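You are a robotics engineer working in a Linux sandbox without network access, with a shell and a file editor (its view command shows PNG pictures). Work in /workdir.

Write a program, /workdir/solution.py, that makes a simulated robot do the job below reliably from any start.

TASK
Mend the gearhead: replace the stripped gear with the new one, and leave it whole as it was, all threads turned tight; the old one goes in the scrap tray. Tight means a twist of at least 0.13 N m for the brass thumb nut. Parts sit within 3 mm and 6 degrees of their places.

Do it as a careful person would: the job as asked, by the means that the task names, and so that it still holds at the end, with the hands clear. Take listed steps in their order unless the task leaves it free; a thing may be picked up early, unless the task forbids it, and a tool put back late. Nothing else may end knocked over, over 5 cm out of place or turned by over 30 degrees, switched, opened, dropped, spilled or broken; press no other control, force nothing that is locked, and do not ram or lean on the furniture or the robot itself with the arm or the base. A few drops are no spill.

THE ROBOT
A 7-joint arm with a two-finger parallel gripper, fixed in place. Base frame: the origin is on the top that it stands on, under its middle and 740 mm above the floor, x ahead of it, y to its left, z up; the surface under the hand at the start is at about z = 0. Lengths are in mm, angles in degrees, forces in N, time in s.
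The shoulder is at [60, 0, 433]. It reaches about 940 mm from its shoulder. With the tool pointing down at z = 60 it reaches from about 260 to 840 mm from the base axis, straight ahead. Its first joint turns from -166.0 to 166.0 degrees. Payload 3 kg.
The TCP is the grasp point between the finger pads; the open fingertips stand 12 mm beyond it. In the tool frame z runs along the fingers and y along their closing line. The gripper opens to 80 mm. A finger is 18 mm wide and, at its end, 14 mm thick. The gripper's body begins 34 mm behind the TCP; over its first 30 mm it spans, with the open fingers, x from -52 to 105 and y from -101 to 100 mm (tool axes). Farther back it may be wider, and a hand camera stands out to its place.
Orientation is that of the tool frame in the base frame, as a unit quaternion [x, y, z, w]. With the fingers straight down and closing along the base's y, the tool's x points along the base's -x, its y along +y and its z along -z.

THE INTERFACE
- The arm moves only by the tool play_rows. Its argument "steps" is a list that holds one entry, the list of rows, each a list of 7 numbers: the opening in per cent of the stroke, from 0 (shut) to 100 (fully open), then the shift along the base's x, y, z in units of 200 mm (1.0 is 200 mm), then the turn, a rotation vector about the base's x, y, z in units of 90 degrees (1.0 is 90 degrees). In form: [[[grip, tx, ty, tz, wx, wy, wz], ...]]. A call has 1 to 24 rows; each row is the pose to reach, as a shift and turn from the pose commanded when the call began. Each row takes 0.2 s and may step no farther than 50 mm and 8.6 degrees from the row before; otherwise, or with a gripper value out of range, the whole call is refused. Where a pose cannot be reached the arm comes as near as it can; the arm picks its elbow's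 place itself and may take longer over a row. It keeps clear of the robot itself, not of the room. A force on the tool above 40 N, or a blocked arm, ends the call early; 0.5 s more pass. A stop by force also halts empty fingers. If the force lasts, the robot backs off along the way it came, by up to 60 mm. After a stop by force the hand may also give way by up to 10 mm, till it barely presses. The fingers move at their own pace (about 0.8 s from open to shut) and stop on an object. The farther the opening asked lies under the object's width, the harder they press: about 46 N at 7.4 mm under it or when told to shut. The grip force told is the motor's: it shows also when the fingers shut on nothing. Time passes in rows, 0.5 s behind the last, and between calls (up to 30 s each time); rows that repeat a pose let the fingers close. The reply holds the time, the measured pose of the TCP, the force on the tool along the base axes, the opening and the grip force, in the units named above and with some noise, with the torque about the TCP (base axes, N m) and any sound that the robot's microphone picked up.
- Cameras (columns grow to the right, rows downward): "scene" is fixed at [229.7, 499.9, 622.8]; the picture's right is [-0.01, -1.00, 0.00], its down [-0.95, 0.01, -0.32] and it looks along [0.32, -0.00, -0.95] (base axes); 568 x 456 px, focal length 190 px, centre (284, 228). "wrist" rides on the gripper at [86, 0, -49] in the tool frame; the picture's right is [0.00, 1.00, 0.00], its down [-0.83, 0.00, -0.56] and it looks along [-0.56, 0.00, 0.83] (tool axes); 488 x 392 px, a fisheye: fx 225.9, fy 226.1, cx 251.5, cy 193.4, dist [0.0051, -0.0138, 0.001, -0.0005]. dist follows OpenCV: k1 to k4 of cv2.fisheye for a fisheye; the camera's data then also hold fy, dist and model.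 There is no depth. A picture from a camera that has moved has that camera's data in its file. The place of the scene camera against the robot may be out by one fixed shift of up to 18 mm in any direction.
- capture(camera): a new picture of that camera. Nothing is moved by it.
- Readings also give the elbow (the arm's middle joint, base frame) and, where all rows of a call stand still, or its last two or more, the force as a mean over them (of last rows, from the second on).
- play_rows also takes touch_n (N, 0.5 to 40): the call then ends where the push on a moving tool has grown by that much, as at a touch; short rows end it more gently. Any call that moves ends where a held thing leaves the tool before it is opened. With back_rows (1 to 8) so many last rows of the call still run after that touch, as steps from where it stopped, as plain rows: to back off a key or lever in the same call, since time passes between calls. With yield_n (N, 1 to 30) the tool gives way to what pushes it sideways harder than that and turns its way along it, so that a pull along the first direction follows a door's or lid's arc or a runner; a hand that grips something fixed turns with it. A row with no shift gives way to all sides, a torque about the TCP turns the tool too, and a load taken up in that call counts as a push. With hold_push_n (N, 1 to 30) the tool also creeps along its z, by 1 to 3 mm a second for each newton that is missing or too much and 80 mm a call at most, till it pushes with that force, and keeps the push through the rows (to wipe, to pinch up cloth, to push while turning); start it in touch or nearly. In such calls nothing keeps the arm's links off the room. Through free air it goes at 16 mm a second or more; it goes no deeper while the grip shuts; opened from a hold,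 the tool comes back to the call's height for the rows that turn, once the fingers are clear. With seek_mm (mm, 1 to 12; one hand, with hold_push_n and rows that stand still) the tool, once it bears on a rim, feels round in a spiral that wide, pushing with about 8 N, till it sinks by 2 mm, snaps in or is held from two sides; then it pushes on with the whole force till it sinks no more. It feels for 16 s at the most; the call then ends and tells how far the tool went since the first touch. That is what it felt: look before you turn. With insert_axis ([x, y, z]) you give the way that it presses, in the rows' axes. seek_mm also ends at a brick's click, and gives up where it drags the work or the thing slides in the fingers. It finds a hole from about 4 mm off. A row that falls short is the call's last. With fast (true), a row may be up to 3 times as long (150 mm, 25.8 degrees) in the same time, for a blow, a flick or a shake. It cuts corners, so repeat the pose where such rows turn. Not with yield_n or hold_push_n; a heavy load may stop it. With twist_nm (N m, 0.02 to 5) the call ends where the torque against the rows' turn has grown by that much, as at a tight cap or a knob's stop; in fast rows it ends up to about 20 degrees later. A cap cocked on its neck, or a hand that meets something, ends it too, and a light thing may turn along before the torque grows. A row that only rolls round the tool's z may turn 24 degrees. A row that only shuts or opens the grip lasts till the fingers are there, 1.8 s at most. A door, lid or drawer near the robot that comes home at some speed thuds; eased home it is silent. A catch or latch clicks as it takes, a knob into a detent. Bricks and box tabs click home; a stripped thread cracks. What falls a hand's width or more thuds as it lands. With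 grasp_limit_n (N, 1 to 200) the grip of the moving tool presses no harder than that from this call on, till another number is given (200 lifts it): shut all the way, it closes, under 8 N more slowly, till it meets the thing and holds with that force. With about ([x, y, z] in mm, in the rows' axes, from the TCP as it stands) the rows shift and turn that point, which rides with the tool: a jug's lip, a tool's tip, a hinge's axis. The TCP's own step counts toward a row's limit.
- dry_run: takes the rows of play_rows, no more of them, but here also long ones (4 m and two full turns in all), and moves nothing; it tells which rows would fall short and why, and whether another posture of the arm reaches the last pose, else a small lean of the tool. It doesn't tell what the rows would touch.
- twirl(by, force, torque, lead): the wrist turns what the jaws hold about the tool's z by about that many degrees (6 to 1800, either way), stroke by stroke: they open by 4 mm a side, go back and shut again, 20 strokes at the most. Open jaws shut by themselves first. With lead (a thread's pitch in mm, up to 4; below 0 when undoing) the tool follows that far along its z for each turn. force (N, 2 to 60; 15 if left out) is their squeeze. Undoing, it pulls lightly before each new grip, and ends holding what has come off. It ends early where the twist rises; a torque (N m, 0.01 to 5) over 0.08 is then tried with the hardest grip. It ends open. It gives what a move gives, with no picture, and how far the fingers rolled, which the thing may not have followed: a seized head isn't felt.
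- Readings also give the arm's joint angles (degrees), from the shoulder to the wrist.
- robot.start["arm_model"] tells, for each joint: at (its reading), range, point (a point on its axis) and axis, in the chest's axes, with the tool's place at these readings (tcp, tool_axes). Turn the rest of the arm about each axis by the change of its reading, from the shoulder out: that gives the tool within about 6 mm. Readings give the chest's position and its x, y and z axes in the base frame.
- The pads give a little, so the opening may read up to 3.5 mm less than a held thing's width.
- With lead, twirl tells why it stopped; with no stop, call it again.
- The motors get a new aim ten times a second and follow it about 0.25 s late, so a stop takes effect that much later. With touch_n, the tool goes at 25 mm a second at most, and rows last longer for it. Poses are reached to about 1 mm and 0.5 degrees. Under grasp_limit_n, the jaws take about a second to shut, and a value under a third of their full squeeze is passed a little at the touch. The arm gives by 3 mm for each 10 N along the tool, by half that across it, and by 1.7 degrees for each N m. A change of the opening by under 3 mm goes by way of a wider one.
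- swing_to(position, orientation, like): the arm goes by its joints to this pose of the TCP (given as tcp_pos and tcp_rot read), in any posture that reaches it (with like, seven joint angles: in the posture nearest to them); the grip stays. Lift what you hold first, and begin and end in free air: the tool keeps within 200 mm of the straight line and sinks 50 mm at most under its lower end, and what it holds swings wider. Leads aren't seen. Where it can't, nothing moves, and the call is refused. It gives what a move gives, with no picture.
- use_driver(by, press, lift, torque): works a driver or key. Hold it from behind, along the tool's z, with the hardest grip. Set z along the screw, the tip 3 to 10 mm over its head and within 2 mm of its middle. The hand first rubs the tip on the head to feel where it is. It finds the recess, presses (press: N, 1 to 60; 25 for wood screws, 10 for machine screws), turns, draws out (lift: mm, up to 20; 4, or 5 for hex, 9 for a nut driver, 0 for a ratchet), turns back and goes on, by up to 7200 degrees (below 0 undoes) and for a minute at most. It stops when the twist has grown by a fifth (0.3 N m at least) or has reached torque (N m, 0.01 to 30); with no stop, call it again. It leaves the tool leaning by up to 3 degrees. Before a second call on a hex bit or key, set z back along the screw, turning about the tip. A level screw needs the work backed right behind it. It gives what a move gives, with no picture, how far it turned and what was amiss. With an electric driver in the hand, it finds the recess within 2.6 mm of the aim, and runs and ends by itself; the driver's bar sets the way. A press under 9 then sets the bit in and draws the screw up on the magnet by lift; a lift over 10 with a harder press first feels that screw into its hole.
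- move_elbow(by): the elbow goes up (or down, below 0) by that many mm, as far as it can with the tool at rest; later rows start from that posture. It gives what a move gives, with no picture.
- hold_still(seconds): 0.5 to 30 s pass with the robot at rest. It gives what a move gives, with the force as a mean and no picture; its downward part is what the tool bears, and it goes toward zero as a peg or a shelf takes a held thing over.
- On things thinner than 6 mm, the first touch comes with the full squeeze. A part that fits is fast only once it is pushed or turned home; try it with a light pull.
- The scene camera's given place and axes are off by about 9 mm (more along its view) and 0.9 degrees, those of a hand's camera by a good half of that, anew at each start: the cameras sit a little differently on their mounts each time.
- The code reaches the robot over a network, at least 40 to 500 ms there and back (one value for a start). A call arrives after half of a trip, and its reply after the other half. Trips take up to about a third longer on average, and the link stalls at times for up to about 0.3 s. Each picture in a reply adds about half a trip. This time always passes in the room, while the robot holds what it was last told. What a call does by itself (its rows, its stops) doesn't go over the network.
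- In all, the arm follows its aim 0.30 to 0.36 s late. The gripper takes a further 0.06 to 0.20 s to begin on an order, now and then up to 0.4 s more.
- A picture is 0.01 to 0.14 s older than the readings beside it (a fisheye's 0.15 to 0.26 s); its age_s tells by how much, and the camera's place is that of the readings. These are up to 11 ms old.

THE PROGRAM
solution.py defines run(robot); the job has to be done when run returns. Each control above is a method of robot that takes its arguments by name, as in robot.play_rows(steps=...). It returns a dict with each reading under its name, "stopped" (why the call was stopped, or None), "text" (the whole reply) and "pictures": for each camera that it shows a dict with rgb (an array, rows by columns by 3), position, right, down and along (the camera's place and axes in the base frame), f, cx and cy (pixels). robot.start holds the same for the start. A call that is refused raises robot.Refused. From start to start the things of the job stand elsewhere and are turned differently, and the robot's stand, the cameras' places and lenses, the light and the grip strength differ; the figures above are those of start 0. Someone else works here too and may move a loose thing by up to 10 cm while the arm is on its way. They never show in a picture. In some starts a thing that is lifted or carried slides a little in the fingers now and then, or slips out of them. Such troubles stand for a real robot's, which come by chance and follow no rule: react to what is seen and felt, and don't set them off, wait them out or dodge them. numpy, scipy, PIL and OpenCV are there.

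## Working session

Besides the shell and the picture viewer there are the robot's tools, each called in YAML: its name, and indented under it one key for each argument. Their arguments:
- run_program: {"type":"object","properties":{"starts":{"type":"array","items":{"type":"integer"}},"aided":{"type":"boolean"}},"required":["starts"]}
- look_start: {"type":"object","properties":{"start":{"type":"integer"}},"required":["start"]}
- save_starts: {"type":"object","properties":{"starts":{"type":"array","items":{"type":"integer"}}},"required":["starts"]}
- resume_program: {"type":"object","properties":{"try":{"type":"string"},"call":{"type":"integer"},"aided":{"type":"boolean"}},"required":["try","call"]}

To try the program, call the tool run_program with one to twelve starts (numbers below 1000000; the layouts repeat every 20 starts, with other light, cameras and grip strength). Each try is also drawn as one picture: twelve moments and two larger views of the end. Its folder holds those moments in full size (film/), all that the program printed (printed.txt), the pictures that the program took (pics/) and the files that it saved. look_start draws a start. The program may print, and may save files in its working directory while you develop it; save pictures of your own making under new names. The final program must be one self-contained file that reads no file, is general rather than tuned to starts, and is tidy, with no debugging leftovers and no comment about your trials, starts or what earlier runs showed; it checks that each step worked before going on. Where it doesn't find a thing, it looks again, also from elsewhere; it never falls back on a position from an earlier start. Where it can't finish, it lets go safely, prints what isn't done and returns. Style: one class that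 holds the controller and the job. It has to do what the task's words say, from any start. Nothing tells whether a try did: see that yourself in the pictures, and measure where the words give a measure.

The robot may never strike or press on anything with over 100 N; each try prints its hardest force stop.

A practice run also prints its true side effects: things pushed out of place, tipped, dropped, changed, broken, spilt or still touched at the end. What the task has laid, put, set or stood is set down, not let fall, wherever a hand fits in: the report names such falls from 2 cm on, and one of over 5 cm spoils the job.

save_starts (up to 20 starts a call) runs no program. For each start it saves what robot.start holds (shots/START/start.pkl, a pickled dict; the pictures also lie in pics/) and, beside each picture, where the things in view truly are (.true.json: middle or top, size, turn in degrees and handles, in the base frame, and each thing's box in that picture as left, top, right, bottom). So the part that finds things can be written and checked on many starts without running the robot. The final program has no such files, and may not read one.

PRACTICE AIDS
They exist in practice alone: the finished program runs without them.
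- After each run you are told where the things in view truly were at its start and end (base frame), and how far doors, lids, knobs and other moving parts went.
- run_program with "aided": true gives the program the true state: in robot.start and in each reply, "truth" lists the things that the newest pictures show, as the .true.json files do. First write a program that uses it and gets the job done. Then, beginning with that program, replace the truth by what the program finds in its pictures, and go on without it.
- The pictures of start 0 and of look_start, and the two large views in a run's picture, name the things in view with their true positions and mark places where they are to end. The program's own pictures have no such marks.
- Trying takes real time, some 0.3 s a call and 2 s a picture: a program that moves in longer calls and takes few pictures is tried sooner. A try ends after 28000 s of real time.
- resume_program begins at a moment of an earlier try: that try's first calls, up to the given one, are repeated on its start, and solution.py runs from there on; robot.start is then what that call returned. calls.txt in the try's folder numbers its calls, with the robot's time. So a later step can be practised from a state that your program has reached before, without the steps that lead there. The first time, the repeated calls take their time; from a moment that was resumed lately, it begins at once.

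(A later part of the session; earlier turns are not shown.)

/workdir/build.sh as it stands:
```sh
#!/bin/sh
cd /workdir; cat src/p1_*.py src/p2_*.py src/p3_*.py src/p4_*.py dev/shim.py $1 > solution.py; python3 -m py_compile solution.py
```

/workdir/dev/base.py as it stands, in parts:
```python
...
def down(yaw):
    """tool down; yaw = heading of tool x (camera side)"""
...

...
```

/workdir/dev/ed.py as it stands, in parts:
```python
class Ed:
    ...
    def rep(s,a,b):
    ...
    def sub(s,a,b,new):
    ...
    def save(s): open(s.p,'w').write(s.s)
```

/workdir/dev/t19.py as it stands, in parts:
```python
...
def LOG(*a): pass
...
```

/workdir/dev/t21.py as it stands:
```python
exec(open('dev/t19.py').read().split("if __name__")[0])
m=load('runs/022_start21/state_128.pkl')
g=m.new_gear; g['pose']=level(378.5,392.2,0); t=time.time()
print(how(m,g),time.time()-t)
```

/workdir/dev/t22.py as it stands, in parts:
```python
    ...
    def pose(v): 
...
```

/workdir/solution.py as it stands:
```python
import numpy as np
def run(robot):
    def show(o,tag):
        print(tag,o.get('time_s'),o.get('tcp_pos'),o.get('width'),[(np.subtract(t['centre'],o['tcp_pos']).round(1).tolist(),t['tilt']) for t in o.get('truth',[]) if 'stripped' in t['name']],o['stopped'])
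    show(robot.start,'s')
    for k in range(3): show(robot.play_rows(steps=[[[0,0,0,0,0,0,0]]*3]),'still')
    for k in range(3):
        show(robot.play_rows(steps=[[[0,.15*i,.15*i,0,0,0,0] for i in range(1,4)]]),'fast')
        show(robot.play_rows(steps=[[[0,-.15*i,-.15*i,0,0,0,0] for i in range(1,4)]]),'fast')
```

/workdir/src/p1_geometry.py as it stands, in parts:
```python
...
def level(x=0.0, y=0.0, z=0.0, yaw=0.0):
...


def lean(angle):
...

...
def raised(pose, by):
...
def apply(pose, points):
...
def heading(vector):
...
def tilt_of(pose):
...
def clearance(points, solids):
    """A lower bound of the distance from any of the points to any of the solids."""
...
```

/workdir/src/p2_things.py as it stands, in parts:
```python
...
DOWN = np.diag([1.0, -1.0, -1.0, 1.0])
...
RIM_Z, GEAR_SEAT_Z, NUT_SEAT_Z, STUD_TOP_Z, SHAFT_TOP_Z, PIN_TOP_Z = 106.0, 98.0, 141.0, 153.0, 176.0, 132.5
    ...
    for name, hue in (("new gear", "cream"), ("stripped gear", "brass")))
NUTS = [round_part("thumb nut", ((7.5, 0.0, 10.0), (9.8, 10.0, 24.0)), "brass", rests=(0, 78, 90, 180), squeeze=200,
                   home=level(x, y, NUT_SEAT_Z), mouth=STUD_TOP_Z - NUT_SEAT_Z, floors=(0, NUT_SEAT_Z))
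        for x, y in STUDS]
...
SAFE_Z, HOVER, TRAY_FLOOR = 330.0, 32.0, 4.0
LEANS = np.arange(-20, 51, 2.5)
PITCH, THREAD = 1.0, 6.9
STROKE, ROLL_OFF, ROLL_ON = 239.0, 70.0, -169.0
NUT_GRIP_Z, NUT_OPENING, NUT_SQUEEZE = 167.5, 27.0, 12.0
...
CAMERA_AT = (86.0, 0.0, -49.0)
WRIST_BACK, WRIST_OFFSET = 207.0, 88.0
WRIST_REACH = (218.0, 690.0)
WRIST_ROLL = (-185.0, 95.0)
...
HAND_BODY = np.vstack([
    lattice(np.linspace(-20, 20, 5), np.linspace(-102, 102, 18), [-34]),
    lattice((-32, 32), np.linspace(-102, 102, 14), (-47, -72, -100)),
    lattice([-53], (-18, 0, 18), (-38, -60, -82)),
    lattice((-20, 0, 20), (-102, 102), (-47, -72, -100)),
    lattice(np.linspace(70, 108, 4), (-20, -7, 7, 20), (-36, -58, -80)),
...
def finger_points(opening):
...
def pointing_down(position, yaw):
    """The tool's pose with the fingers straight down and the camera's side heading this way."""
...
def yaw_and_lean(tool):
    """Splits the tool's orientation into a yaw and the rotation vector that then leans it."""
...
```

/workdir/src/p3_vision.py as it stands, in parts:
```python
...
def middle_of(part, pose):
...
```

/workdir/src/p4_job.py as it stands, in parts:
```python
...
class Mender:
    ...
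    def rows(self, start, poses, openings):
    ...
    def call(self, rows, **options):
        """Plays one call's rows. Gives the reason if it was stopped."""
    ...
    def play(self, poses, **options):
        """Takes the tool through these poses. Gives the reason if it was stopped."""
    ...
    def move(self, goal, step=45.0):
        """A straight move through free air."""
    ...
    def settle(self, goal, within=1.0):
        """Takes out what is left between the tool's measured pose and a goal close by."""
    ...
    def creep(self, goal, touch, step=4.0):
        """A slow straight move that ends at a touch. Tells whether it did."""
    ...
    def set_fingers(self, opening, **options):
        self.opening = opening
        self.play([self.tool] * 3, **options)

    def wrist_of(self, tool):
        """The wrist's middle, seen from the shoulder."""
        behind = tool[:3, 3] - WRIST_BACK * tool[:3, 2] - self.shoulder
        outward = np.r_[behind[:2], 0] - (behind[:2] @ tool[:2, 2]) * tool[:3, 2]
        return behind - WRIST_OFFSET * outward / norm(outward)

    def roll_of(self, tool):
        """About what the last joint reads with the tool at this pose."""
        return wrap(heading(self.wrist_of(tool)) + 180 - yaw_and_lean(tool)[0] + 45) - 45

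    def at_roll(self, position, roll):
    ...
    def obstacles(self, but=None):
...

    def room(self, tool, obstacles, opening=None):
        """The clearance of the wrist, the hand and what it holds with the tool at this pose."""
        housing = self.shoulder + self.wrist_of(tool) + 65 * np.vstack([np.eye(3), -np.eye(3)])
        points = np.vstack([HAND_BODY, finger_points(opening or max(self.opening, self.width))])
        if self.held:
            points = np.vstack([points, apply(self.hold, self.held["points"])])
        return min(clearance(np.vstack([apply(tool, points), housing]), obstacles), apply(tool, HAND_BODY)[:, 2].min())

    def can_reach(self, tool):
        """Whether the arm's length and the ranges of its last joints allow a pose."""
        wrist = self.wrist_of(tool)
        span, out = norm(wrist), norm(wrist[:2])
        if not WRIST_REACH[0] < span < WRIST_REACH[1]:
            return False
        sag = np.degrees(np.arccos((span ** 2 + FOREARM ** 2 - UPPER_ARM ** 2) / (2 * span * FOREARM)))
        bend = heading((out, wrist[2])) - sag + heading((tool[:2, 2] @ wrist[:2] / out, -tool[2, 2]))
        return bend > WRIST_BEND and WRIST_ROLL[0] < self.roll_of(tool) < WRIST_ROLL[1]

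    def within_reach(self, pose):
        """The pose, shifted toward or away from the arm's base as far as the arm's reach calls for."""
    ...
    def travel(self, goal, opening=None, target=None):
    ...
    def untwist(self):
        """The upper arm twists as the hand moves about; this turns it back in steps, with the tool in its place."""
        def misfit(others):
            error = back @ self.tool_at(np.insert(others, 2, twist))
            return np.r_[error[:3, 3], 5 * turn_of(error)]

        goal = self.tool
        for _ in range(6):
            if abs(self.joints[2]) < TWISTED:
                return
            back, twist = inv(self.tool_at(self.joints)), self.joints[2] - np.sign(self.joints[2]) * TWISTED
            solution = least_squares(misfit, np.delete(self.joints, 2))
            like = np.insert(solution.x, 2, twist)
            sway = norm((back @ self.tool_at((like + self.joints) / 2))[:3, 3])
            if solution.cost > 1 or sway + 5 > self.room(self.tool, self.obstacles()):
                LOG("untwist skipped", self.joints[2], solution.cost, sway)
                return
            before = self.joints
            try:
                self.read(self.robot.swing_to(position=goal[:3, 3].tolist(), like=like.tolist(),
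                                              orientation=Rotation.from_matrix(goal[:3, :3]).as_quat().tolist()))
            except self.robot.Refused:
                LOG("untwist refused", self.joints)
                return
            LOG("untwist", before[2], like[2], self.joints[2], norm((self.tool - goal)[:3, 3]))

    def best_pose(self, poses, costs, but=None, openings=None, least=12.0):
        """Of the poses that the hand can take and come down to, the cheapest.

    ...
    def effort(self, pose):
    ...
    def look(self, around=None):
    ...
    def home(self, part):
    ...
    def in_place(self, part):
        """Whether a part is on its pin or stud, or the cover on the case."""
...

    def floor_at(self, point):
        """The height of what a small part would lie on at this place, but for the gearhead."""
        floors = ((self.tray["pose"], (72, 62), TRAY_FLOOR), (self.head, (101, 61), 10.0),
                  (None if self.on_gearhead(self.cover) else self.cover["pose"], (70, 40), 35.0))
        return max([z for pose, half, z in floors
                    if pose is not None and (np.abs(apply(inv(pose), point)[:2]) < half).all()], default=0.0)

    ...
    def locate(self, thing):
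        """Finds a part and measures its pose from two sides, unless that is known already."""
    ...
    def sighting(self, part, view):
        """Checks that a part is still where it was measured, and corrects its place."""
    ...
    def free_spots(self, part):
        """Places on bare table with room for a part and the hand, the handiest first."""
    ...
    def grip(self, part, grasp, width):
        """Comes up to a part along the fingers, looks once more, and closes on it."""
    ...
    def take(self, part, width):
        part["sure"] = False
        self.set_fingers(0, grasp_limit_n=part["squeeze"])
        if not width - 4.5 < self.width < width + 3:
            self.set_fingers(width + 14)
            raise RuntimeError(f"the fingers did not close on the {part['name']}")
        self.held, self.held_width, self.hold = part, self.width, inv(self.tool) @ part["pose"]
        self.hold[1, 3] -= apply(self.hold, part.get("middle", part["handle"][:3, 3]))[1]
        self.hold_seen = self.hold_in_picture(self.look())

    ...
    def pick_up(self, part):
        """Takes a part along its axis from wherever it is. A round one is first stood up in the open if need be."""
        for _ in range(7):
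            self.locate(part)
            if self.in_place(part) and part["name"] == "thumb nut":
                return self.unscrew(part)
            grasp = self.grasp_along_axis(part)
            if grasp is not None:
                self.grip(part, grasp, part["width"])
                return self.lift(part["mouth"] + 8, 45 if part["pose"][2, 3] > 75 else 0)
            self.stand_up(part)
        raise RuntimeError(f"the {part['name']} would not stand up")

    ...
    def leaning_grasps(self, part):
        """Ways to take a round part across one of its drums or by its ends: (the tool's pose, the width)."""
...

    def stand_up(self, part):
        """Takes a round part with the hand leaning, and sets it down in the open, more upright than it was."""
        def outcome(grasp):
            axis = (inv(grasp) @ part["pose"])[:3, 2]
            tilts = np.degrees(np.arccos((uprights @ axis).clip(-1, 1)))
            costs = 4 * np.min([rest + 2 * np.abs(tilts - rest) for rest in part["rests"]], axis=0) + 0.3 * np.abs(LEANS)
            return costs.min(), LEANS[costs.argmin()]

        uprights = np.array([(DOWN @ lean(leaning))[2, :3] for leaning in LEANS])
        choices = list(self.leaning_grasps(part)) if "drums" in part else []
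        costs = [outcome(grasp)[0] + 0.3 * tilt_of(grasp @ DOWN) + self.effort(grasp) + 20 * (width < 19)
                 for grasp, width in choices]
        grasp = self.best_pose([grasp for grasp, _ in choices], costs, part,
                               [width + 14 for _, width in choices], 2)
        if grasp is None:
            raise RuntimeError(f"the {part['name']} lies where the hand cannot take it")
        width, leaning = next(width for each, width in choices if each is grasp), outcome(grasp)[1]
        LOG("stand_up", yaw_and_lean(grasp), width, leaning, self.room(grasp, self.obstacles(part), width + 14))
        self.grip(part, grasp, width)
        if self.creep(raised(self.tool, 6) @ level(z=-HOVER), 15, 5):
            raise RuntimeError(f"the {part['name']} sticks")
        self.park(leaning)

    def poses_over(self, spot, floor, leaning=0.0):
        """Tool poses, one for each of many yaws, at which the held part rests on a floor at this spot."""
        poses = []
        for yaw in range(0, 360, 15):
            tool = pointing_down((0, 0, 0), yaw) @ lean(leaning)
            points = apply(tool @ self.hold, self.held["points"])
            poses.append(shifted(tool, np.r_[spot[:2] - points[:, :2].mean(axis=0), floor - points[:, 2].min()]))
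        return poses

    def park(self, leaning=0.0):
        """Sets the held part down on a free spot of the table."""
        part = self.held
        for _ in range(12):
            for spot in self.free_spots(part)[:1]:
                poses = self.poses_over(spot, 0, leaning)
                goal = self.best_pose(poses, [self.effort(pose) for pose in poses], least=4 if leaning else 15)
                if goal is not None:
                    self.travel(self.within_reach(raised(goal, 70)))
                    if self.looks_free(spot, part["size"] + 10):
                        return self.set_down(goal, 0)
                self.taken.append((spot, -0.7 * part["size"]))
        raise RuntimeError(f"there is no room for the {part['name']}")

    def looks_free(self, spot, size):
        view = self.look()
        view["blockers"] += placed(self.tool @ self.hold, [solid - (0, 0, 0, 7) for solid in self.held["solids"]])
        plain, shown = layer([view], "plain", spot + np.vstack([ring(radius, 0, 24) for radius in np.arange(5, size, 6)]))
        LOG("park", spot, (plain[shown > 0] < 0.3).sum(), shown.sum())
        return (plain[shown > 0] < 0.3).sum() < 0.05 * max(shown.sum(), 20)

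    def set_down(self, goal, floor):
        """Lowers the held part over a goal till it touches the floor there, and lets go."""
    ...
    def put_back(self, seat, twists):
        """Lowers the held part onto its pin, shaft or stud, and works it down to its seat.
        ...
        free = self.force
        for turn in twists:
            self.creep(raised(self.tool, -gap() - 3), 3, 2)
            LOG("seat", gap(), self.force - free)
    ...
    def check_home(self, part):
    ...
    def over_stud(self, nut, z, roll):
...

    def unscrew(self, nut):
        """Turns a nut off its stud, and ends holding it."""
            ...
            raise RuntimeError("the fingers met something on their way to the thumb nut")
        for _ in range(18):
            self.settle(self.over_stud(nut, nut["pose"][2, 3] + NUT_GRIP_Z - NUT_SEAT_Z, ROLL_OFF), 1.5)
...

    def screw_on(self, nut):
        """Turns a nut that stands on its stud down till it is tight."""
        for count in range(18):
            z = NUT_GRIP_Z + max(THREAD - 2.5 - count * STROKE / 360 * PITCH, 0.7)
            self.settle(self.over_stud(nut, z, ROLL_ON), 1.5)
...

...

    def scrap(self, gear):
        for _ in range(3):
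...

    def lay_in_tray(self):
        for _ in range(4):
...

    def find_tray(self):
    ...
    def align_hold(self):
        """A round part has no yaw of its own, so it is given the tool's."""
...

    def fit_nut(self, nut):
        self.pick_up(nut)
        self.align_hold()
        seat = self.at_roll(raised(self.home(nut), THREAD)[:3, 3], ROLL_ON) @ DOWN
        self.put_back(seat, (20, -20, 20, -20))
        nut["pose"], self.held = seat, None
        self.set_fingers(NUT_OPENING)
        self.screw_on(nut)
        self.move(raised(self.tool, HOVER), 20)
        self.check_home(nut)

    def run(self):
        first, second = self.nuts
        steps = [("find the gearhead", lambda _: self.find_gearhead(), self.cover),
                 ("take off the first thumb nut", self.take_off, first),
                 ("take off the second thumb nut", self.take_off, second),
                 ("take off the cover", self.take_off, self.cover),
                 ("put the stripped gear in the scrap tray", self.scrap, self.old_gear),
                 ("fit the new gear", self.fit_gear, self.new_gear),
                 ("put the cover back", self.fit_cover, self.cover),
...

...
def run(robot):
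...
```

```bash
cd /workdir && cat dev/ed.py && python3 - <<'E'
import sys; sys.path.insert(0,'dev')
from ed import Ed
e=Ed('p4_job.py')
e.rep('''        self.opening = opening
        self.play([self.tool] * 3, **options)
''','''        self.opening = opening
        self.call(self.rows(self.tool, [self.tool] * 3, [opening] * 3), **options)
''')
e.sub('    def wrist_of(self, tool):','    def roll_of','''    def wrist_of(self, tool):
        """About where the wrist's middle is, seen from the shoulder."""
        along = tool[:3, 2]
        behind = tool[:3, 3] - WRIST_BACK * along - self.shoulder
        forearm = np.r_[behind[:2] / norm(behind[:2]), -0.6]
        outward = forearm - (forearm @ along) * along
        return behind - WRIST_OFFSET * outward / norm(outward)

''')
e.sub('    def room(self','    def can_reach','''    def room(self, tool, obstacles, opening=None):
        """The clearance of the wrist, the hand and what it holds with the tool at this pose.

        The table's height is known best, so the clearance above it counts threefold.
        """
        wrist = self.shoulder + self.wrist_of(tool)
        housing = wrist + np.outer(WRIST_SPAN, np.cross(tool[:3, 3] - wrist, tool[:3, 2]) / WRIST_OFFSET)
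        points = np.vstack([HAND_BODY, finger_points(opening or max(self.opening, self.width))])
        if self.held:
            points = np.vstack([points, apply(self.hold, self.held["points"])])
        points = apply(tool, points)
        return min(clearance(points, obstacles), clearance(housing, obstacles) - WRIST_RADIUS,
                   3 * (points[:len(HAND_BODY), 2].min() - 1))

''')
e.rep('''            LOG("untwist", before[2], like[2], self.joints[2], norm((self.tool - goal)[:3, 3]))
''','''            LOG("untwist", before[2], like[2], self.joints[2], norm((self.tool - goal)[:3, 3]))
            if abs(self.joints[2] - before[2]) < 2:
                return
''')
e.sub('    def stand_up(self','    def poses_over','''    def best_leaning_grasp(self, part):
        """The grasp that lets a round part be set down most nearly upright: (pose, width, the lean to do so)."""
        def outcome(grasp):
            axis = (inv(grasp) @ part["pose"])[:3, 2]
            off = np.abs(np.degrees(np.arccos((uprights @ axis).clip(-1, 1))) - rests)
            costs = 4 * np.where(off < TIPPING, rests + off, 300).min(axis=0) + 0.3 * np.abs(LEANS)
            return costs.min(), LEANS[costs.argmin()]

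        if "drums" not in part:
            return None
        uprights, rests = np.array([(DOWN @ lean(leaning))[2, :3] for leaning in LEANS]), np.c_[list(part["rests"])]
        choices = list(self.leaning_grasps(part))
        costs = [outcome(grasp)[0] + 0.3 * tilt_of(grasp @ DOWN) + self.effort(grasp) + 20 * (width < 19)
                 for grasp, width in choices]
        best = self.best_pose([grasp for grasp, _ in choices], costs, part, [width + 14 for _, width in choices], 2)
        return next(((grasp, width, outcome(grasp)[1]) for grasp, width in choices if grasp is best), None)

    def stand_up(self, part):
        """Takes a round part with the hand leaning, and sets it down in the open, more upright than it was."""
        if not (choice := self.best_leaning_grasp(part)):
            raise RuntimeError(f"the {part['name']} lies where the hand cannot take it")
        grasp, width, leaning = choice
        LOG("stand_up", yaw_and_lean(grasp), width, leaning, self.room(grasp, self.obstacles(part), width + 14))
        self.grip(part, grasp, width)
        if self.creep(raised(self.tool, 6) @ level(z=-HOVER), 15, 5):
            raise RuntimeError(f"the {part['name']} sticks")
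        self.park(leaning)

''')
e.sub('    def park(self','    def looks_free','''    def handy(self, pose):
        """Whether the held part, set down at this pose, either stands or can be turned further upright."""
        place, azimuth = pose[:3, 3] * (1, 1, 0) + (0, 0, 16), heading(pose[:, 2])
        grasps = pointing_down(place, azimuth) @ lean(LEANS[0]), pointing_down(place, azimuth + 180) @ lean(LEANS[-1])
        return tilt_of(pose) < TIPPING or any(
            self.can_reach(grasp) and self.room(grasp, self.obstacles(), 60) > 20 for grasp in grasps)

    def park(self, leaning=0.0):
        """Sets the held part down on a free spot of the table."""
        part, tried = self.held, []
        for spot in self.free_spots(part):
            if any(norm(spot - other) < 40 for other in tried) or len(tried) > 40:
                continue
            tried.append(spot)
            poses = [pose for pose in self.poses_over(spot, 0, leaning)
                     if part is self.cover or self.handy(pose @ self.hold)]
            goal = self.best_pose(poses, [self.effort(pose) for pose in poses], least=15 + abs(leaning) / 3)
            if goal is not None:
                self.travel(self.within_reach(raised(goal, 70)))
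                if self.looks_free(spot, part["size"] + 10):
                    return self.set_down(goal, 0)
                self.taken.append((spot, 0))
        raise RuntimeError(f"there is no room for the {part['name']}")

''')
e.rep("        for turn in twists:\n","        for turn in 2 * twists:\n")
e.sub('    def scrap(self','    def lay_in_tray','''    def in_tray(self, part):
        self.locate(part)
        middle = middle_of(part, part["pose"])
        return self.floor_at(middle) == TRAY_FLOOR and middle[2] < 35

    def scrap(self, gear):
        """Sets the gear down in the tray. One that has fallen in is set down anew, if the hand can get at it."""
        if self.in_tray(gear) and not self.best_leaning_grasp(gear):
            return
        self.pick_up(gear)
        self.lay_in_tray()
        self.find_tray()
        if not self.in_tray(gear):
            raise RuntimeError("the stripped gear does not lie in the tray")

''')
e.sub('    def fit_nut(self','    def run(self','''    def fit_nut(self, nut):
        """Stands a nut on its stud and screws it down. One that is found down on the cover is just tightened."""
        self.locate(nut)
        if self.seated(nut):
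            self.reach_for(nut, ROLL_ON)
            self.screw_on(nut, 0)
        else:
            self.pick_up(nut)
            self.align_hold()
            seat = self.at_roll(raised(self.home(nut), THREAD)[:3, 3], ROLL_ON) @ DOWN
            self.put_back(seat, (20, -20))
            nut.update(pose=seat, sure=False)
            self.held = None
            self.set_fingers(NUT_OPENING)
            self.screw_on(nut, THREAD)
        self.move(raised(self.tool, HOVER), 20)
        self.check_home(nut)

''')
e.rep('''        self.locate(part)
        if not self.in_place(part) or part["pose"][2, 3] > part["home"][2, 3] + 0.5:
''','''        part["sure"] = False
        self.locate(part)
        if not self.seated(part):
''')
e.rep("            nut.update(pose=seat, sure=False)\n            self.held = None\n","            nut[\"pose\"], self.held = seat, None\n")
e.rep('''    def floor_at(self''','''    def seated(self, part):
        return self.in_place(part) and part["pose"][2, 3] < part["home"][2, 3] + 0.5

    def floor_at(self''')
e.sub('    def unscrew(self','        for _ in range(18):','''    def reach_for(self, nut, roll):
        """Brings the open fingers down round a nut on its stud."""
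        self.travel(self.over_stud(nut, NUT_GRIP_Z + HOVER, roll), NUT_OPENING + 4, nut)
        self.sighting(nut, self.look())
        self.opening = NUT_OPENING
        self.settle(self.over_stud(nut, self.tool[2, 3], roll))
        if self.creep(self.over_stud(nut, nut["pose"][2, 3] + NUT_GRIP_Z - NUT_SEAT_Z, roll), 8):
            raise RuntimeError("the fingers met something on their way to the thumb nut")

    def unscrew(self, nut):
        """Turns a nut off its stud, and ends holding it."""
        self.reach_for(nut, ROLL_OFF)
''')
e.rep('''    def screw_on(self, nut):
        """Turns a nut that stands on its stud down till it is tight."""''','''    def screw_on(self, nut, height):
        """Turns a nut down from this height above its seat till it is tight."""''')
e.rep("max(THREAD - 2.5 - count","max(height - 2.5 - count")
e.save()
e=Ed('p2_things.py')
e.rep("WRIST_BACK, WRIST_OFFSET = 207.0, 88.0\n","WRIST_BACK, WRIST_OFFSET, WRIST_RADIUS, WRIST_SPAN = 207.0, 88.0, 50.0, (-20.0, 30.0, 80.0)\n")
e.rep("LEANS = np.arange(-20, 51, 2.5)","LEANS, TIPPING = np.arange(-20, 51, 2.5), 24.0")
e.rep("rests=(0, 78, 90, 180), squeeze=200,\n","rests=(0, 90, 180), squeeze=200,\n                   handle=level(z=22),\n")
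e.save()
E
grep -n "TIPPING\|handle" src/p2_things.py; python3 dev/t21.py; time python3 dev/t19.py
```

```text
class Ed:
    def __init__(s,p): s.p='/workdir/src/'+p; s.s=open(s.p).read()
    def rep(s,a,b):
        assert s.s.count(a)==1,(s.s.count(a),a); s.s=s.s.replace(a,b); return s
    def sub(s,a,b,new):
        assert s.s.count(a)==1,(s.s.count(a),a)
        i=s.s.index(a); j=s.s.index(b,i); s.s=s.s[:i]+new+s.s[j:]; return s
    def save(s): open(s.p,'w').write(s.s)
29:    "handle": level(SHAFT_X, 0, 49.5), "width": 32.0, "squeeze": 200, "size": 81,
79:            "handle": level(z=drums[-1][2] + 1), "width": 2 * drums[-1][0], **rest}
87:                   handle=level(z=22),
95:LEANS, TIPPING = np.arange(-20, 51, 2.5), 24.0
lean 28 w18 room 7 8.444831371307373
0 [240. 239.] 0 leaflet [-56. 213.] axis 29 0.1s
1 [ 37. 108.] 0 leaflet False axis 9 0.2s
2 [  60. -146.] 0 leaflet [-119.  236.] axis 35 0.2s
3 [219. -98.] 0 leaflet [ 65. 249.] axis 38 0.0s
4 [168. -53.] 0 leaflet [ 82. 217.] axis 34 0.1s
5 [ -23. -180.] 0 leaflet [-47. 260.] axis 31 0.1s
6 [162.  79.] 42 leaflet [ 54. 256.] axis 26 0.2s
7 [-97. 112.] 0 leaflet False axis 14 0.2s
8 [ -12. -153.] 0 leaflet [ 11. 219.] axis 31 0.2s
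9 [ 76. 109.] 0 leaflet [-12. 264.] axis 5 0.2s
10 [277.  -7.] 0 leaflet False lean 18 w44 room 31 3.6s
11 [ -21. -163.] 0 leaflet [ 49. 213.] axis 32 0.2s
12 [124. 126.] 0 leaflet False axis 32 0.1s
13 [228. -95.] 0 leaflet False lean 23 w44 room 36 2.7s
14 [251. 155.] 0 leaflet False axis 54 0.1s
15 [172. -64.] 0 leaflet [ 76. 241.] axis 16 0.2s
16 [140. -75.] 0 leaflet False axis 16 0.2s
17 [288. 215.] 0 leaflet False axis 51 0.0s
18 [ 231. -107.] 0 leaflet [ 55. 251.] axis 10 0.1s
19 [337.  42.] 0 leaflet False axis 19 0.1s
real	0m9.771s
user	0m9.911s
sys	0m0.065s
```

```bash
cd /workdir && cat > dev/drops.py <<'E'

_R={'n':0}
def DROPS(name):
    if 'rng' not in _R: _R['rng']=np.random.default_rng(int(np.asarray(_S['m'].robot.start['pictures']['wrist']['rgb']).sum()))
    r=_R['rng']
    if _R['n']>=3 or r.random()>(0.35 if 'nut' in name else 0.5): return 10**6
    _R['n']+=1
    return int(r.integers(3,42))
E
./build.sh dev/drops.py
```

```text
(no output)
```

run_program:
  starts: [60,61,62,63,64,65,67,69,71,72,73,78]
  aided: true

```text
start 60: the program ran to its end; ended at 689 s after 280 calls; force stops 0; side effects: none; picture: runs/027_start60/film.png
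truly, at the start (base frame, mm): steel output gear middle [270.0, 457.0, 134.0], turned -90.0 degrees; new gear middle [509.0, 240.0, 17.0], turned -29.0 degrees; gearhead cover middle [270.0, 480.0, 130.0], turned -90.0 degrees; brass thumb nut middle [297.0, 536.0, 153.0], turned -90.0 degrees; brass thumb nut middle [243.0, 424.0, 153.0], turned -90.0 degrees; scrap tray top [310.0, 730.0, 4.0], turned -90.0 degrees; leaflet middle [483.0, 536.0, 133.0], turned -90.0 degrees; gearhead case middle [270.0, 480.0, 83.0], turned -90.0 degrees
truly, at the end (base frame, mm): steel output gear middle [270.0, 457.0, 134.0], turned -90.0 degrees; gearhead cover middle [270.0, 481.0, 130.0], turned -90.0 degrees; brass thumb nut middle [297.0, 536.0, 153.0], turned -3.0 degrees; brass thumb nut middle [243.0, 424.0, 153.0], turned 87.0 degrees; stripped gear middle [311.0, 710.0, 21.0], turned -45.0 degrees; scrap tray top [310.0, 730.0, 4.0], turned -90.0 degrees; gearhead case middle [270.0, 480.0, 83.0], turned -90.0 degrees; leaflet middle [483.0, 536.0, 133.0], turned -90.0 degrees; dirty worm wheel middle [170.0, 160.0, 14.0], turned -77.0 degrees; mounting block middle [90.0, 620.0, 10.0], turned -77.0 degrees
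Trying to take off the first thumb nut: the thumb nut has left the fingers.
Trying to take off the second thumb nut: the thumb nut has left the fingers.
Trying to take off the second thumb nut: the thumb nut has left the fingers.
The gearhead is mended.
sim 689 s, real 1204 s, cpu 79

start 61: the program ran to its end; ended at 834 s after 370 calls; force stops 0; side effects: rw worn was dropped, not set down; picture: runs/027_start61/film.png
truly, at the start (base frame, mm): steel output gear middle [270.0, 407.0, 134.0], turned -90.0 degrees; new gear middle [378.0, 393.0, 17.0], turned 160.0 degrees; gearhead cover middle [270.0, 430.0, 130.0], turned -90.0 degrees; brass thumb nut middle [297.0, 486.0, 153.0], turned -90.0 degrees; brass thumb nut middle [243.0, 374.0, 153.0], turned -90.0 degrees; scrap tray top [310.0, 680.0, 4.0], turned -90.0 degrees; leaflet middle [527.0, 412.0, 133.0], turned -90.0 degrees
truly, at the end (base frame, mm): steel output gear middle [270.0, 407.0, 134.0], turned -91.0 degrees; gearhead cover middle [270.0, 430.0, 130.0], turned -90.0 degrees; brass thumb nut middle [162.0, 625.0, 10.0], turned -91.0 degrees; brass thumb nut middle [-16.0, 534.0, 12.0], turned -9.0 degrees; stripped gear middle [277.0, 713.0, 22.0], turned -90.0 degrees; scrap tray top [310.0, 680.0, 4.0], turned -90.0 degrees; gearhead case middle [270.0, 430.0, 83.0], turned -90.0 degrees; mounting block middle [90.0, 570.0, 10.0], turned -77.0 degrees; scrap tray middle [310.0, 680.0, 20.0], turned -90.0 degrees
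Trying to take off the first thumb nut: the thumb nut has left the fingers.
Trying to take off the first thumb nut: the thumb nut has left the fingers.
Trying to take off the first thumb nut: the fingers did not close on the thumb nut.
Trying to put the stripped gear in the scrap tray: the stripped gear has left the fingers.
Trying to tighten the first thumb nut: the thumb nut has left the fingers.
Trying to tighten the first thumb nut: there is no room for the thumb nut.
Trying to tighten the first thumb nut: there is no room for the thumb nut.
Trying to tighten the first thumb nut: there is no room for the thumb nut.
Trying to tighten the first thumb nut: there is no room for the thumb nut.
Trying to tighten the first thumb nut: there is no room for the thumb nut.
Not done: tighten the first thumb nut; tighten the second thumb nut
sim 834 s, real 1398 s, cpu 139

start 62: the program ran to its end; ended at 1059 s after 453 calls; force stops 0; side effects: none; picture: runs/027_start62/film.png
truly, at the start (base frame, mm): new gear middle [320.0, -124.0, 17.0], turned 149.0 degrees; gearhead cover middle [380.0, -270.0, 130.0], turned 180.0 degrees; brass thumb nut middle [436.0, -297.0, 153.0], turned 180.0 degrees; brass thumb nut middle [324.0, -243.0, 153.0], turned 180.0 degrees; scrap tray top [630.0, -310.0, 4.0], turned 180.0 degrees; mounting block middle [520.0, -90.0, 10.0], turned -167.0 degrees; gearhead case middle [380.0, -270.0, 83.0], turned 180.0 degrees
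truly, at the end (base frame, mm): steel output gear middle [357.0, -270.0, 134.0], turned 180.0 degrees; gearhead cover middle [381.0, -270.0, 130.0], turned 180.0 degrees; brass thumb nut middle [436.0, -297.0, 153.0], turned 52.0 degrees; brass thumb nut middle [324.0, -243.0, 153.0], turned 53.0 degrees; stripped gear middle [625.0, -311.0, 21.0], turned -135.0 degrees; scrap tray top [630.0, -310.0, 4.0], turned 180.0 degrees; gearhead case middle [380.0, -270.0, 83.0], turned 180.0 degrees; dirty worm wheel middle [60.0, -170.0, 14.0], turned -167.0 degrees; leaflet middle [499.0, -506.0, 133.0], turned -174.0 degrees; mounting block middle [520.0, -90.0, 10.0], turned -167.0 degrees
Trying to take off the cover: the cover has left the fingers.
Trying to take off the cover: the cover has left the fingers.
Trying to take off the cover: the fingers met something on their way to the cover.
Trying to fit the new gear: the new gear has left the fingers.
Trying to fit the new gear: the new gear has left the fingers.
The gearhead is mended.
sim 1059 s, real 1741 s, cpu 185

start 63: the program ran to its end; ended at 361 s after 129 calls; force stops 0; side effects: none; picture: runs/027_start63/film.png
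truly, at the start (base frame, mm): steel output gear middle [493.0, 220.0, 134.0], turned 0.0 degrees; new gear middle [689.0, 122.0, 17.0], turned 161.0 degrees; gearhead cover middle [470.0, 220.0, 130.0], turned 0.0 degrees; brass thumb nut middle [414.0, 247.0, 153.0], turned 0.0 degrees; brass thumb nut middle [526.0, 193.0, 153.0], turned 0.0 degrees; scrap tray top [220.0, 260.0, 4.0], turned 0.0 degrees; gearhead case middle [470.0, 220.0, 83.0], turned 0.0 degrees; scrap tray middle [220.0, 260.0, 20.0], turned 0.0 degrees; leaflet middle [535.0, 469.0, 133.0], turned 2.0 degrees; mounting block middle [330.0, 40.0, 10.0], turned 13.0 degrees
truly, at the end (base frame, mm): steel output gear middle [493.0, 220.0, 134.0], turned 0.0 degrees; new gear middle [689.0, 122.0, 17.0], turned 161.0 degrees; gearhead cover middle [470.0, 220.0, 130.0], turned 0.0 degrees; brass thumb nut middle [414.0, 247.0, 153.0], turned 0.0 degrees; brass thumb nut middle [526.0, 193.0, 153.0], turned 0.0 degrees; scrap tray top [220.0, 260.0, 4.0], turned 0.0 degrees
Trying to find the gearhead: the gearhead is not to be seen.
Trying to find the gearhead: the gearhead is not to be seen.
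Trying to find the gearhead: the gearhead is not to be seen.
Trying to find the gearhead: the gearhead is not to be seen.
Trying to find the gearhead: the gearhead is not to be seen.
Trying to find the gearhead: the gearhead is not to be seen.
Not done: find the gearhead; take off the first thumb nut; take off the second thumb nut; take off the cover; put the stripped gear in the scrap tray; fit the new gear; put the cover back; tighten the first thumb nut; tighten the second thumb nut
sim 361 s, real 459 s, cpu 73

start 64: the program ran to its end; ended at 787 s after 285 calls; force stops 0; side effects: none; picture: runs/027_start64/film.png
truly, at the start (base frame, mm): steel output gear middle [320.0, 407.0, 134.0], turned -90.0 degrees; new gear middle [267.0, 262.0, 17.0], turned 131.0 degrees; gearhead cover middle [320.0, 430.0, 130.0], turned -90.0 degrees; brass thumb nut middle [347.0, 486.0, 153.0], turned -90.0 degrees; brass thumb nut middle [293.0, 374.0, 153.0], turned -90.0 degrees; scrap tray top [360.0, 680.0, 4.0], turned -90.0 degrees; leaflet middle [537.0, 348.0, 133.0], turned -93.0 degrees; gearhead case middle [320.0, 430.0, 83.0], turned -90.0 degrees
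truly, at the end (base frame, mm): steel output gear middle [320.0, 406.0, 134.0], turned -90.0 degrees; gearhead cover middle [320.0, 430.0, 130.0], turned -90.0 degrees; brass thumb nut middle [347.0, 486.0, 153.0], turned -39.0 degrees; brass thumb nut middle [293.0, 374.0, 153.0], turned 50.0 degrees; stripped gear middle [358.0, 679.0, 21.0], turned -29.0 degrees; scrap tray top [360.0, 680.0, 4.0], turned -90.0 degrees; gearhead case middle [320.0, 430.0, 83.0], turned -90.0 degrees; leaflet middle [537.0, 348.0, 133.0], turned -93.0 degrees; dirty worm wheel middle [220.0, 110.0, 14.0], turned -77.0 degrees; mounting block middle [140.0, 570.0, 10.0], turned -77.0 degrees
Trying to fit the new gear: the new gear has left the fingers.
The gearhead is mended.
sim 786 s, real 1404 s, cpu 75

start 65: the program ran to its end; ended at 1469 s after 680 calls; force stops 0; side effects: none; picture: runs/027_start65/film.png
truly, at the start (base frame, mm): steel output gear middle [320.0, 357.0, 134.0], turned -90.0 degrees; new gear middle [140.0, 403.0, 17.0], turned -42.0 degrees; gearhead cover middle [320.0, 380.0, 130.0], turned -90.0 degrees; brass thumb nut middle [347.0, 436.0, 153.0], turned -90.0 degrees; brass thumb nut middle [293.0, 324.0, 153.0], turned -90.0 degrees; scrap tray top [360.0, 630.0, 4.0], turned -90.0 degrees; mounting block middle [140.0, 520.0, 10.0], turned -77.0 degrees; gearhead case middle [320.0, 380.0, 83.0], turned -90.0 degrees
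truly, at the end (base frame, mm): steel output gear middle [320.0, 356.0, 134.0], turned -89.0 degrees; new gear middle [320.0, 394.0, 115.0], turned 1.0 degrees; gearhead cover middle [355.0, 384.0, 142.0], turned -110.0 degrees; brass thumb nut middle [229.0, 530.0, 12.0], turned -87.0 degrees; brass thumb nut middle [200.0, 604.0, 12.0], turned -46.0 degrees; stripped gear middle [361.0, 626.0, 21.0], turned -30.0 degrees; scrap tray top [360.0, 630.0, 4.0], turned -90.0 degrees; scrap tray middle [360.0, 630.0, 20.0], turned -90.0 degrees; gearhead case middle [320.0, 380.0, 83.0], turned -90.0 degrees; leaflet middle [580.0, 427.0, 133.0], turned -90.0 degrees; mounting block middle [140.0, 520.0, 10.0], turned -77.0 degrees
Trying to fit the new gear: the new gear has left the fingers.
Trying to put the cover back: the cover has left the fingers.
Trying to put the cover back: the cover has left the fingers.
Trying to put the cover back: the cover is not to be seen.
Trying to put the cover back: the cover is not where it was.
Trying to put the cover back: the cover is not where it was.
Trying to put the cover back: the cover is not where it was.
Not done: put the cover back; tighten the first thumb nut; tighten the second thumb nut
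sim 1468 s, real 2276 s, cpu 473

start 67: the program ran to its end; ended at 469 s after 169 calls; force stops 0; side effects: none; picture: runs/027_start67/film.png
truly, at the start (base frame, mm): steel output gear middle [220.0, 457.0, 134.0], turned -90.0 degrees; new gear middle [332.0, 577.0, 17.0], turned -176.0 degrees; gearhead cover middle [220.0, 480.0, 130.0], turned -90.0 degrees; brass thumb nut middle [247.0, 536.0, 153.0], turned -90.0 degrees; brass thumb nut middle [193.0, 424.0, 153.0], turned -90.0 degrees; scrap tray top [260.0, 730.0, 4.0], turned -90.0 degrees; leaflet middle [483.0, 473.0, 133.0], turned -89.0 degrees; gearhead case middle [220.0, 480.0, 83.0], turned -90.0 degrees
truly, at the end (base frame, mm): steel output gear middle [220.0, 456.0, 134.0], turned -90.0 degrees; new gear middle [239.0, 510.0, 119.0], turned -98.0 degrees; gearhead cover middle [41.0, 452.0, 24.0], turned -121.0 degrees; brass thumb nut middle [128.0, 632.0, 12.0], turned 93.0 degrees; brass thumb nut middle [-65.0, 586.0, 12.0], turned -41.0 degrees; stripped gear middle [260.0, 705.0, 21.0], turned -75.0 degrees; scrap tray top [260.0, 730.0, 4.0], turned -90.0 degrees; gearhead case middle [220.0, 480.0, 83.0], turned -90.0 degrees; leaflet middle [483.0, 473.0, 133.0], turned -89.0 degrees; scrap tray middle [260.0, 730.0, 20.0], turned -90.0 degrees; mounting block middle [40.0, 620.0, 10.0], turned -77.0 degrees
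Trying to fit the new gear: the new gear has left the fingers.
Trying to fit the new gear: the new gear is not where it was.
Trying to fit the new gear: the new gear lies where the hand cannot take it.
Trying to fit the new gear: the new gear lies where the hand cannot take it.
Trying to fit the new gear: the new gear lies where the hand cannot take it.
Trying to fit the new gear: the fingers met something on their way to the new gear.
Not done: fit the new gear; put the cover back; tighten the first thumb nut; tighten the second thumb nut
sim 469 s, real 858 s, cpu 93

start 69: the program ran to its end; ended at 765 s after 306 calls; force stops 0; side effects: none; picture: runs/027_start69/film.png
truly, at the start (base frame, mm): steel output gear middle [270.0, 457.0, 134.0], turned -90.0 degrees; new gear middle [379.0, 404.0, 17.0], turned -127.0 degrees; gearhead cover middle [270.0, 480.0, 130.0], turned -90.0 degrees; brass thumb nut middle [297.0, 536.0, 153.0], turned -90.0 degrees; brass thumb nut middle [243.0, 424.0, 153.0], turned -90.0 degrees; scrap tray top [310.0, 730.0, 4.0], turned -90.0 degrees; mounting block middle [90.0, 620.0, 10.0], turned -77.0 degrees; gearhead case middle [270.0, 480.0, 83.0], turned -90.0 degrees
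truly, at the end (base frame, mm): steel output gear middle [269.0, 456.0, 134.0], turned -90.0 degrees; gearhead cover middle [270.0, 479.0, 130.0], turned -90.0 degrees; brass thumb nut middle [297.0, 536.0, 153.0], turned 5.0 degrees; brass thumb nut middle [243.0, 424.0, 153.0], turned 61.0 degrees; stripped gear middle [310.0, 709.0, 21.0], turned -130.0 degrees; scrap tray top [310.0, 730.0, 4.0], turned -90.0 degrees; gearhead case middle [270.0, 480.0, 83.0], turned -90.0 degrees; leaflet middle [534.0, 492.0, 133.0], turned -90.0 degrees; dirty worm wheel middle [170.0, 160.0, 14.0], turned -77.0 degrees; mounting block middle [90.0, 620.0, 10.0], turned -77.0 degrees
Trying to put the stripped gear in the scrap tray: the stripped gear has left the fingers.
Trying to put the stripped gear in the scrap tray: the stripped gear has left the fingers.
Trying to put the cover back: the cover is not where it was.
The gearhead is mended.
sim 765 s, real 1332 s, cpu 94

start 71: the program ran to its end; ended at 780 s after 318 calls; force stops 0; side effects: none; picture: runs/027_start71/film.png
truly, at the start (base frame, mm): steel output gear middle [514.0, 132.0, 134.0], turned -135.0 degrees; new gear middle [430.0, 279.0, 17.0], turned 101.0 degrees; gearhead cover middle [530.0, 149.0, 130.0], turned -135.0 degrees; brass thumb nut middle [589.0, 169.0, 153.0], turned -135.0 degrees; brass thumb nut middle [472.0, 128.0, 153.0], turned -135.0 degrees; scrap tray top [735.0, 297.0, 4.0], turned -135.0 degrees; mounting block middle [502.0, 375.0, 10.0], turned -122.0 degrees
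truly, at the end (base frame, mm): steel output gear middle [513.0, 132.0, 134.0], turned -135.0 degrees; gearhead cover middle [529.0, 148.0, 130.0], turned -136.0 degrees; brass thumb nut middle [588.0, 169.0, 153.0], turned -75.0 degrees; brass thumb nut middle [471.0, 128.0, 153.0], turned 74.0 degrees; stripped gear middle [735.0, 297.0, 21.0], turned -151.0 degrees; scrap tray top [735.0, 297.0, 4.0], turned -135.0 degrees; gearhead case middle [530.0, 149.0, 83.0], turned -135.0 degrees; leaflet middle [646.0, -36.0, 133.0], turned -137.0 degrees; dirty worm wheel middle [233.0, -7.0, 14.0], turned -122.0 degrees; mounting block middle [502.0, 375.0, 10.0], turned -122.0 degrees
Trying to put the stripped gear in the scrap tray: the stripped gear has left the fingers.
Trying to put the stripped gear in the scrap tray: the stripped gear has left the fingers.
The gearhead is mended.
sim 779 s, real 1327 s, cpu 89

start 72: the program ran to its end; ended at 1897 s after 699 calls; force stops 0; side effects: none; picture: runs/027_start72/film.png
truly, at the start (base frame, mm): steel output gear middle [270.0, 457.0, 134.0], turned -90.0 degrees; new gear middle [396.0, 356.0, 17.0], turned -122.0 degrees; gearhead cover middle [270.0, 480.0, 130.0], turned -90.0 degrees; brass thumb nut middle [297.0, 536.0, 153.0], turned -90.0 degrees; brass thumb nut middle [243.0, 424.0, 153.0], turned -90.0 degrees; scrap tray top [310.0, 730.0, 4.0], turned -90.0 degrees; gearhead case middle [270.0, 480.0, 83.0], turned -90.0 degrees; leaflet middle [539.0, 480.0, 133.0], turned -90.0 degrees; dirty worm wheel middle [170.0, 160.0, 14.0], turned -77.0 degrees; mounting block middle [90.0, 620.0, 10.0], turned -77.0 degrees
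truly, at the end (base frame, mm): new gear middle [396.0, 356.0, 17.0], turned -122.0 degrees; gearhead cover middle [251.0, 476.0, 149.0], turned -94.0 degrees; brass thumb nut middle [180.0, 629.0, 12.0], turned -10.0 degrees; brass thumb nut middle [-15.0, 585.0, 12.0], turned -56.0 degrees; scrap tray top [310.0, 730.0, 4.0], turned -90.0 degrees; gearhead case middle [270.0, 480.0, 83.0], turned -90.0 degrees; leaflet middle [539.0, 480.0, 133.0], turned -90.0 degrees; mounting block middle [90.0, 620.0, 10.0], turned -77.0 degrees; scrap tray middle [310.0, 730.0, 20.0], turned -90.0 degrees; dirty worm wheel middle [170.0, 160.0, 14.0], turned -77.0 degrees
Trying to take off the second thumb nut: the thumb nut has left the fingers.
Trying to take off the cover: the cover has left the fingers.
Trying to take off the cover: the cover is not where it was.
Trying to take off the cover: the cover is not where it was.
Trying to take off the cover: the cover is not where it was.
Trying to take off the cover: the cover is not to be seen.
Trying to take off the cover: the cover is not where it was.
Not done: take off the cover; put the stripped gear in the scrap tray; fit the new gear; put the cover back; tighten the first thumb nut; tighten the second thumb nut
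sim 1897 s, real 2776 s, cpu 586

start 73: the program ran to its end; ended at 377 s after 144 calls; force stops 1, the hardest at 40 N; side effects: none; picture: runs/027_start73/film.png
truly, at the start (base frame, mm): steel output gear middle [478.0, 26.0, 134.0], turned -135.0 degrees; new gear middle [267.0, -51.0, 17.0], turned 20.0 degrees; gearhead cover middle [495.0, 43.0, 130.0], turned -135.0 degrees; brass thumb nut middle [554.0, 63.0, 153.0], turned -135.0 degrees; brass thumb nut middle [436.0, 22.0, 153.0], turned -135.0 degrees; scrap tray top [700.0, 191.0, 4.0], turned -135.0 degrees; mounting block middle [467.0, 269.0, 10.0], turned -122.0 degrees; gearhead case middle [495.0, 43.0, 83.0], turned -135.0 degrees
truly, at the end (base frame, mm): steel output gear middle [478.0, 26.0, 134.0], turned -135.0 degrees; new gear middle [267.0, -51.0, 17.0], turned 20.0 degrees; gearhead cover middle [330.0, 313.0, 24.0], turned -89.0 degrees; brass thumb nut middle [435.0, 163.0, 12.0], turned -81.0 degrees; stripped gear middle [702.0, 189.0, 21.0], turned -75.0 degrees; scrap tray top [700.0, 191.0, 4.0], turned -135.0 degrees; dirty worm wheel middle [198.0, -113.0, 14.0], turned -122.0 degrees; gearhead case middle [494.0, 43.0, 83.0], turned -135.0 degrees; leaflet middle [574.0, -200.0, 133.0], turned -124.0 degrees; mounting block middle [467.0, 269.0, 10.0], turned -122.0 degrees
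Trying to take off the second thumb nut: stopped in row 16: the force on the tool passed its limit at 40 N (the readings are from after the stop); the commanded pose is now the measured one.
Trying to take off the cover: the cover has left the fingers.
Trying to fit the new gear: the fingers met something on their way to the new gear.
Trying to fit the new gear: the arm fell short of a pose.
Trying to fit the new gear: the arm fell short of a pose.
Trying to fit the new gear: the arm fell short of a pose.
Trying to fit the new gear: the arm fell short of a pose.
Trying to fit the new gear: the arm fell short of a pose.
Trying to take the hand clear: the arm fell short of a pose.
Not done: fit the new gear; put the cover back; tighten the first thumb nut; tighten the second thumb nut
sim 377 s, real 681 s, cpu 49

start 78: the program ran to its end; ended at 487 s after 149 calls; force stops 0; side effects: rw worn was dropped, not set down; picture: runs/027_start78/film.png
truly, at the start (base frame, mm): steel output gear middle [456.0, -320.0, 134.0], turned 180.0 degrees; new gear middle [249.0, -213.0, 17.0], turned -8.0 degrees; gearhead cover middle [480.0, -320.0, 130.0], turned 180.0 degrees; brass thumb nut middle [536.0, -347.0, 153.0], turned 180.0 degrees; brass thumb nut middle [424.0, -293.0, 153.0], turned 180.0 degrees; scrap tray top [730.0, -360.0, 4.0], turned 180.0 degrees; gearhead case middle [480.0, -320.0, 83.0], turned 180.0 degrees; leaflet middle [425.0, -571.0, 133.0], turned -176.0 degrees
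truly, at the end (base frame, mm): steel output gear middle [456.0, -320.0, 134.0], turned -180.0 degrees; new gear middle [249.0, -213.0, 17.0], turned -8.0 degrees; gearhead cover middle [452.0, -142.0, 24.0], turned 150.0 degrees; brass thumb nut middle [629.0, -232.0, 12.0], turned -176.0 degrees; brass thumb nut middle [584.0, -37.0, 12.0], turned -128.0 degrees; stripped gear middle [634.0, -334.0, 17.0], turned -160.0 degrees; scrap tray top [730.0, -360.0, 4.0], turned 180.0 degrees; gearhead case middle [479.0, -320.0, 83.0], turned 180.0 degrees; scrap tray middle [730.0, -360.0, 20.0], turned 180.0 degrees; leaflet middle [425.0, -571.0, 133.0], turned -176.0 degrees; mounting block middle [620.0, -140.0, 10.0], turned -167.0 degrees
Trying to take off the first thumb nut: the thumb nut has left the fingers.
Trying to take off the cover: the cover has left the fingers.
Trying to put the stripped gear in the scrap tray: the stripped gear has left the fingers.
Trying to put the stripped gear in the scrap tray: the stripped gear lies where the hand cannot take it.
Trying to put the stripped gear in the scrap tray: the stripped gear lies where the hand cannot take it.
Trying to put the stripped gear in the scrap tray: the stripped gear lies where the hand cannot take it.
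Trying to put the stripped gear in the scrap tray: the stripped gear lies where the hand cannot take it.
Trying to put the stripped gear in the scrap tray: the stripped gear lies where the hand cannot take it.
Not done: put the stripped gear in the scrap tray; fit the new gear; put the cover back; tighten the first thumb nut; tighten the second thumb nut
sim 487 s, real 829 s, cpu 106
```

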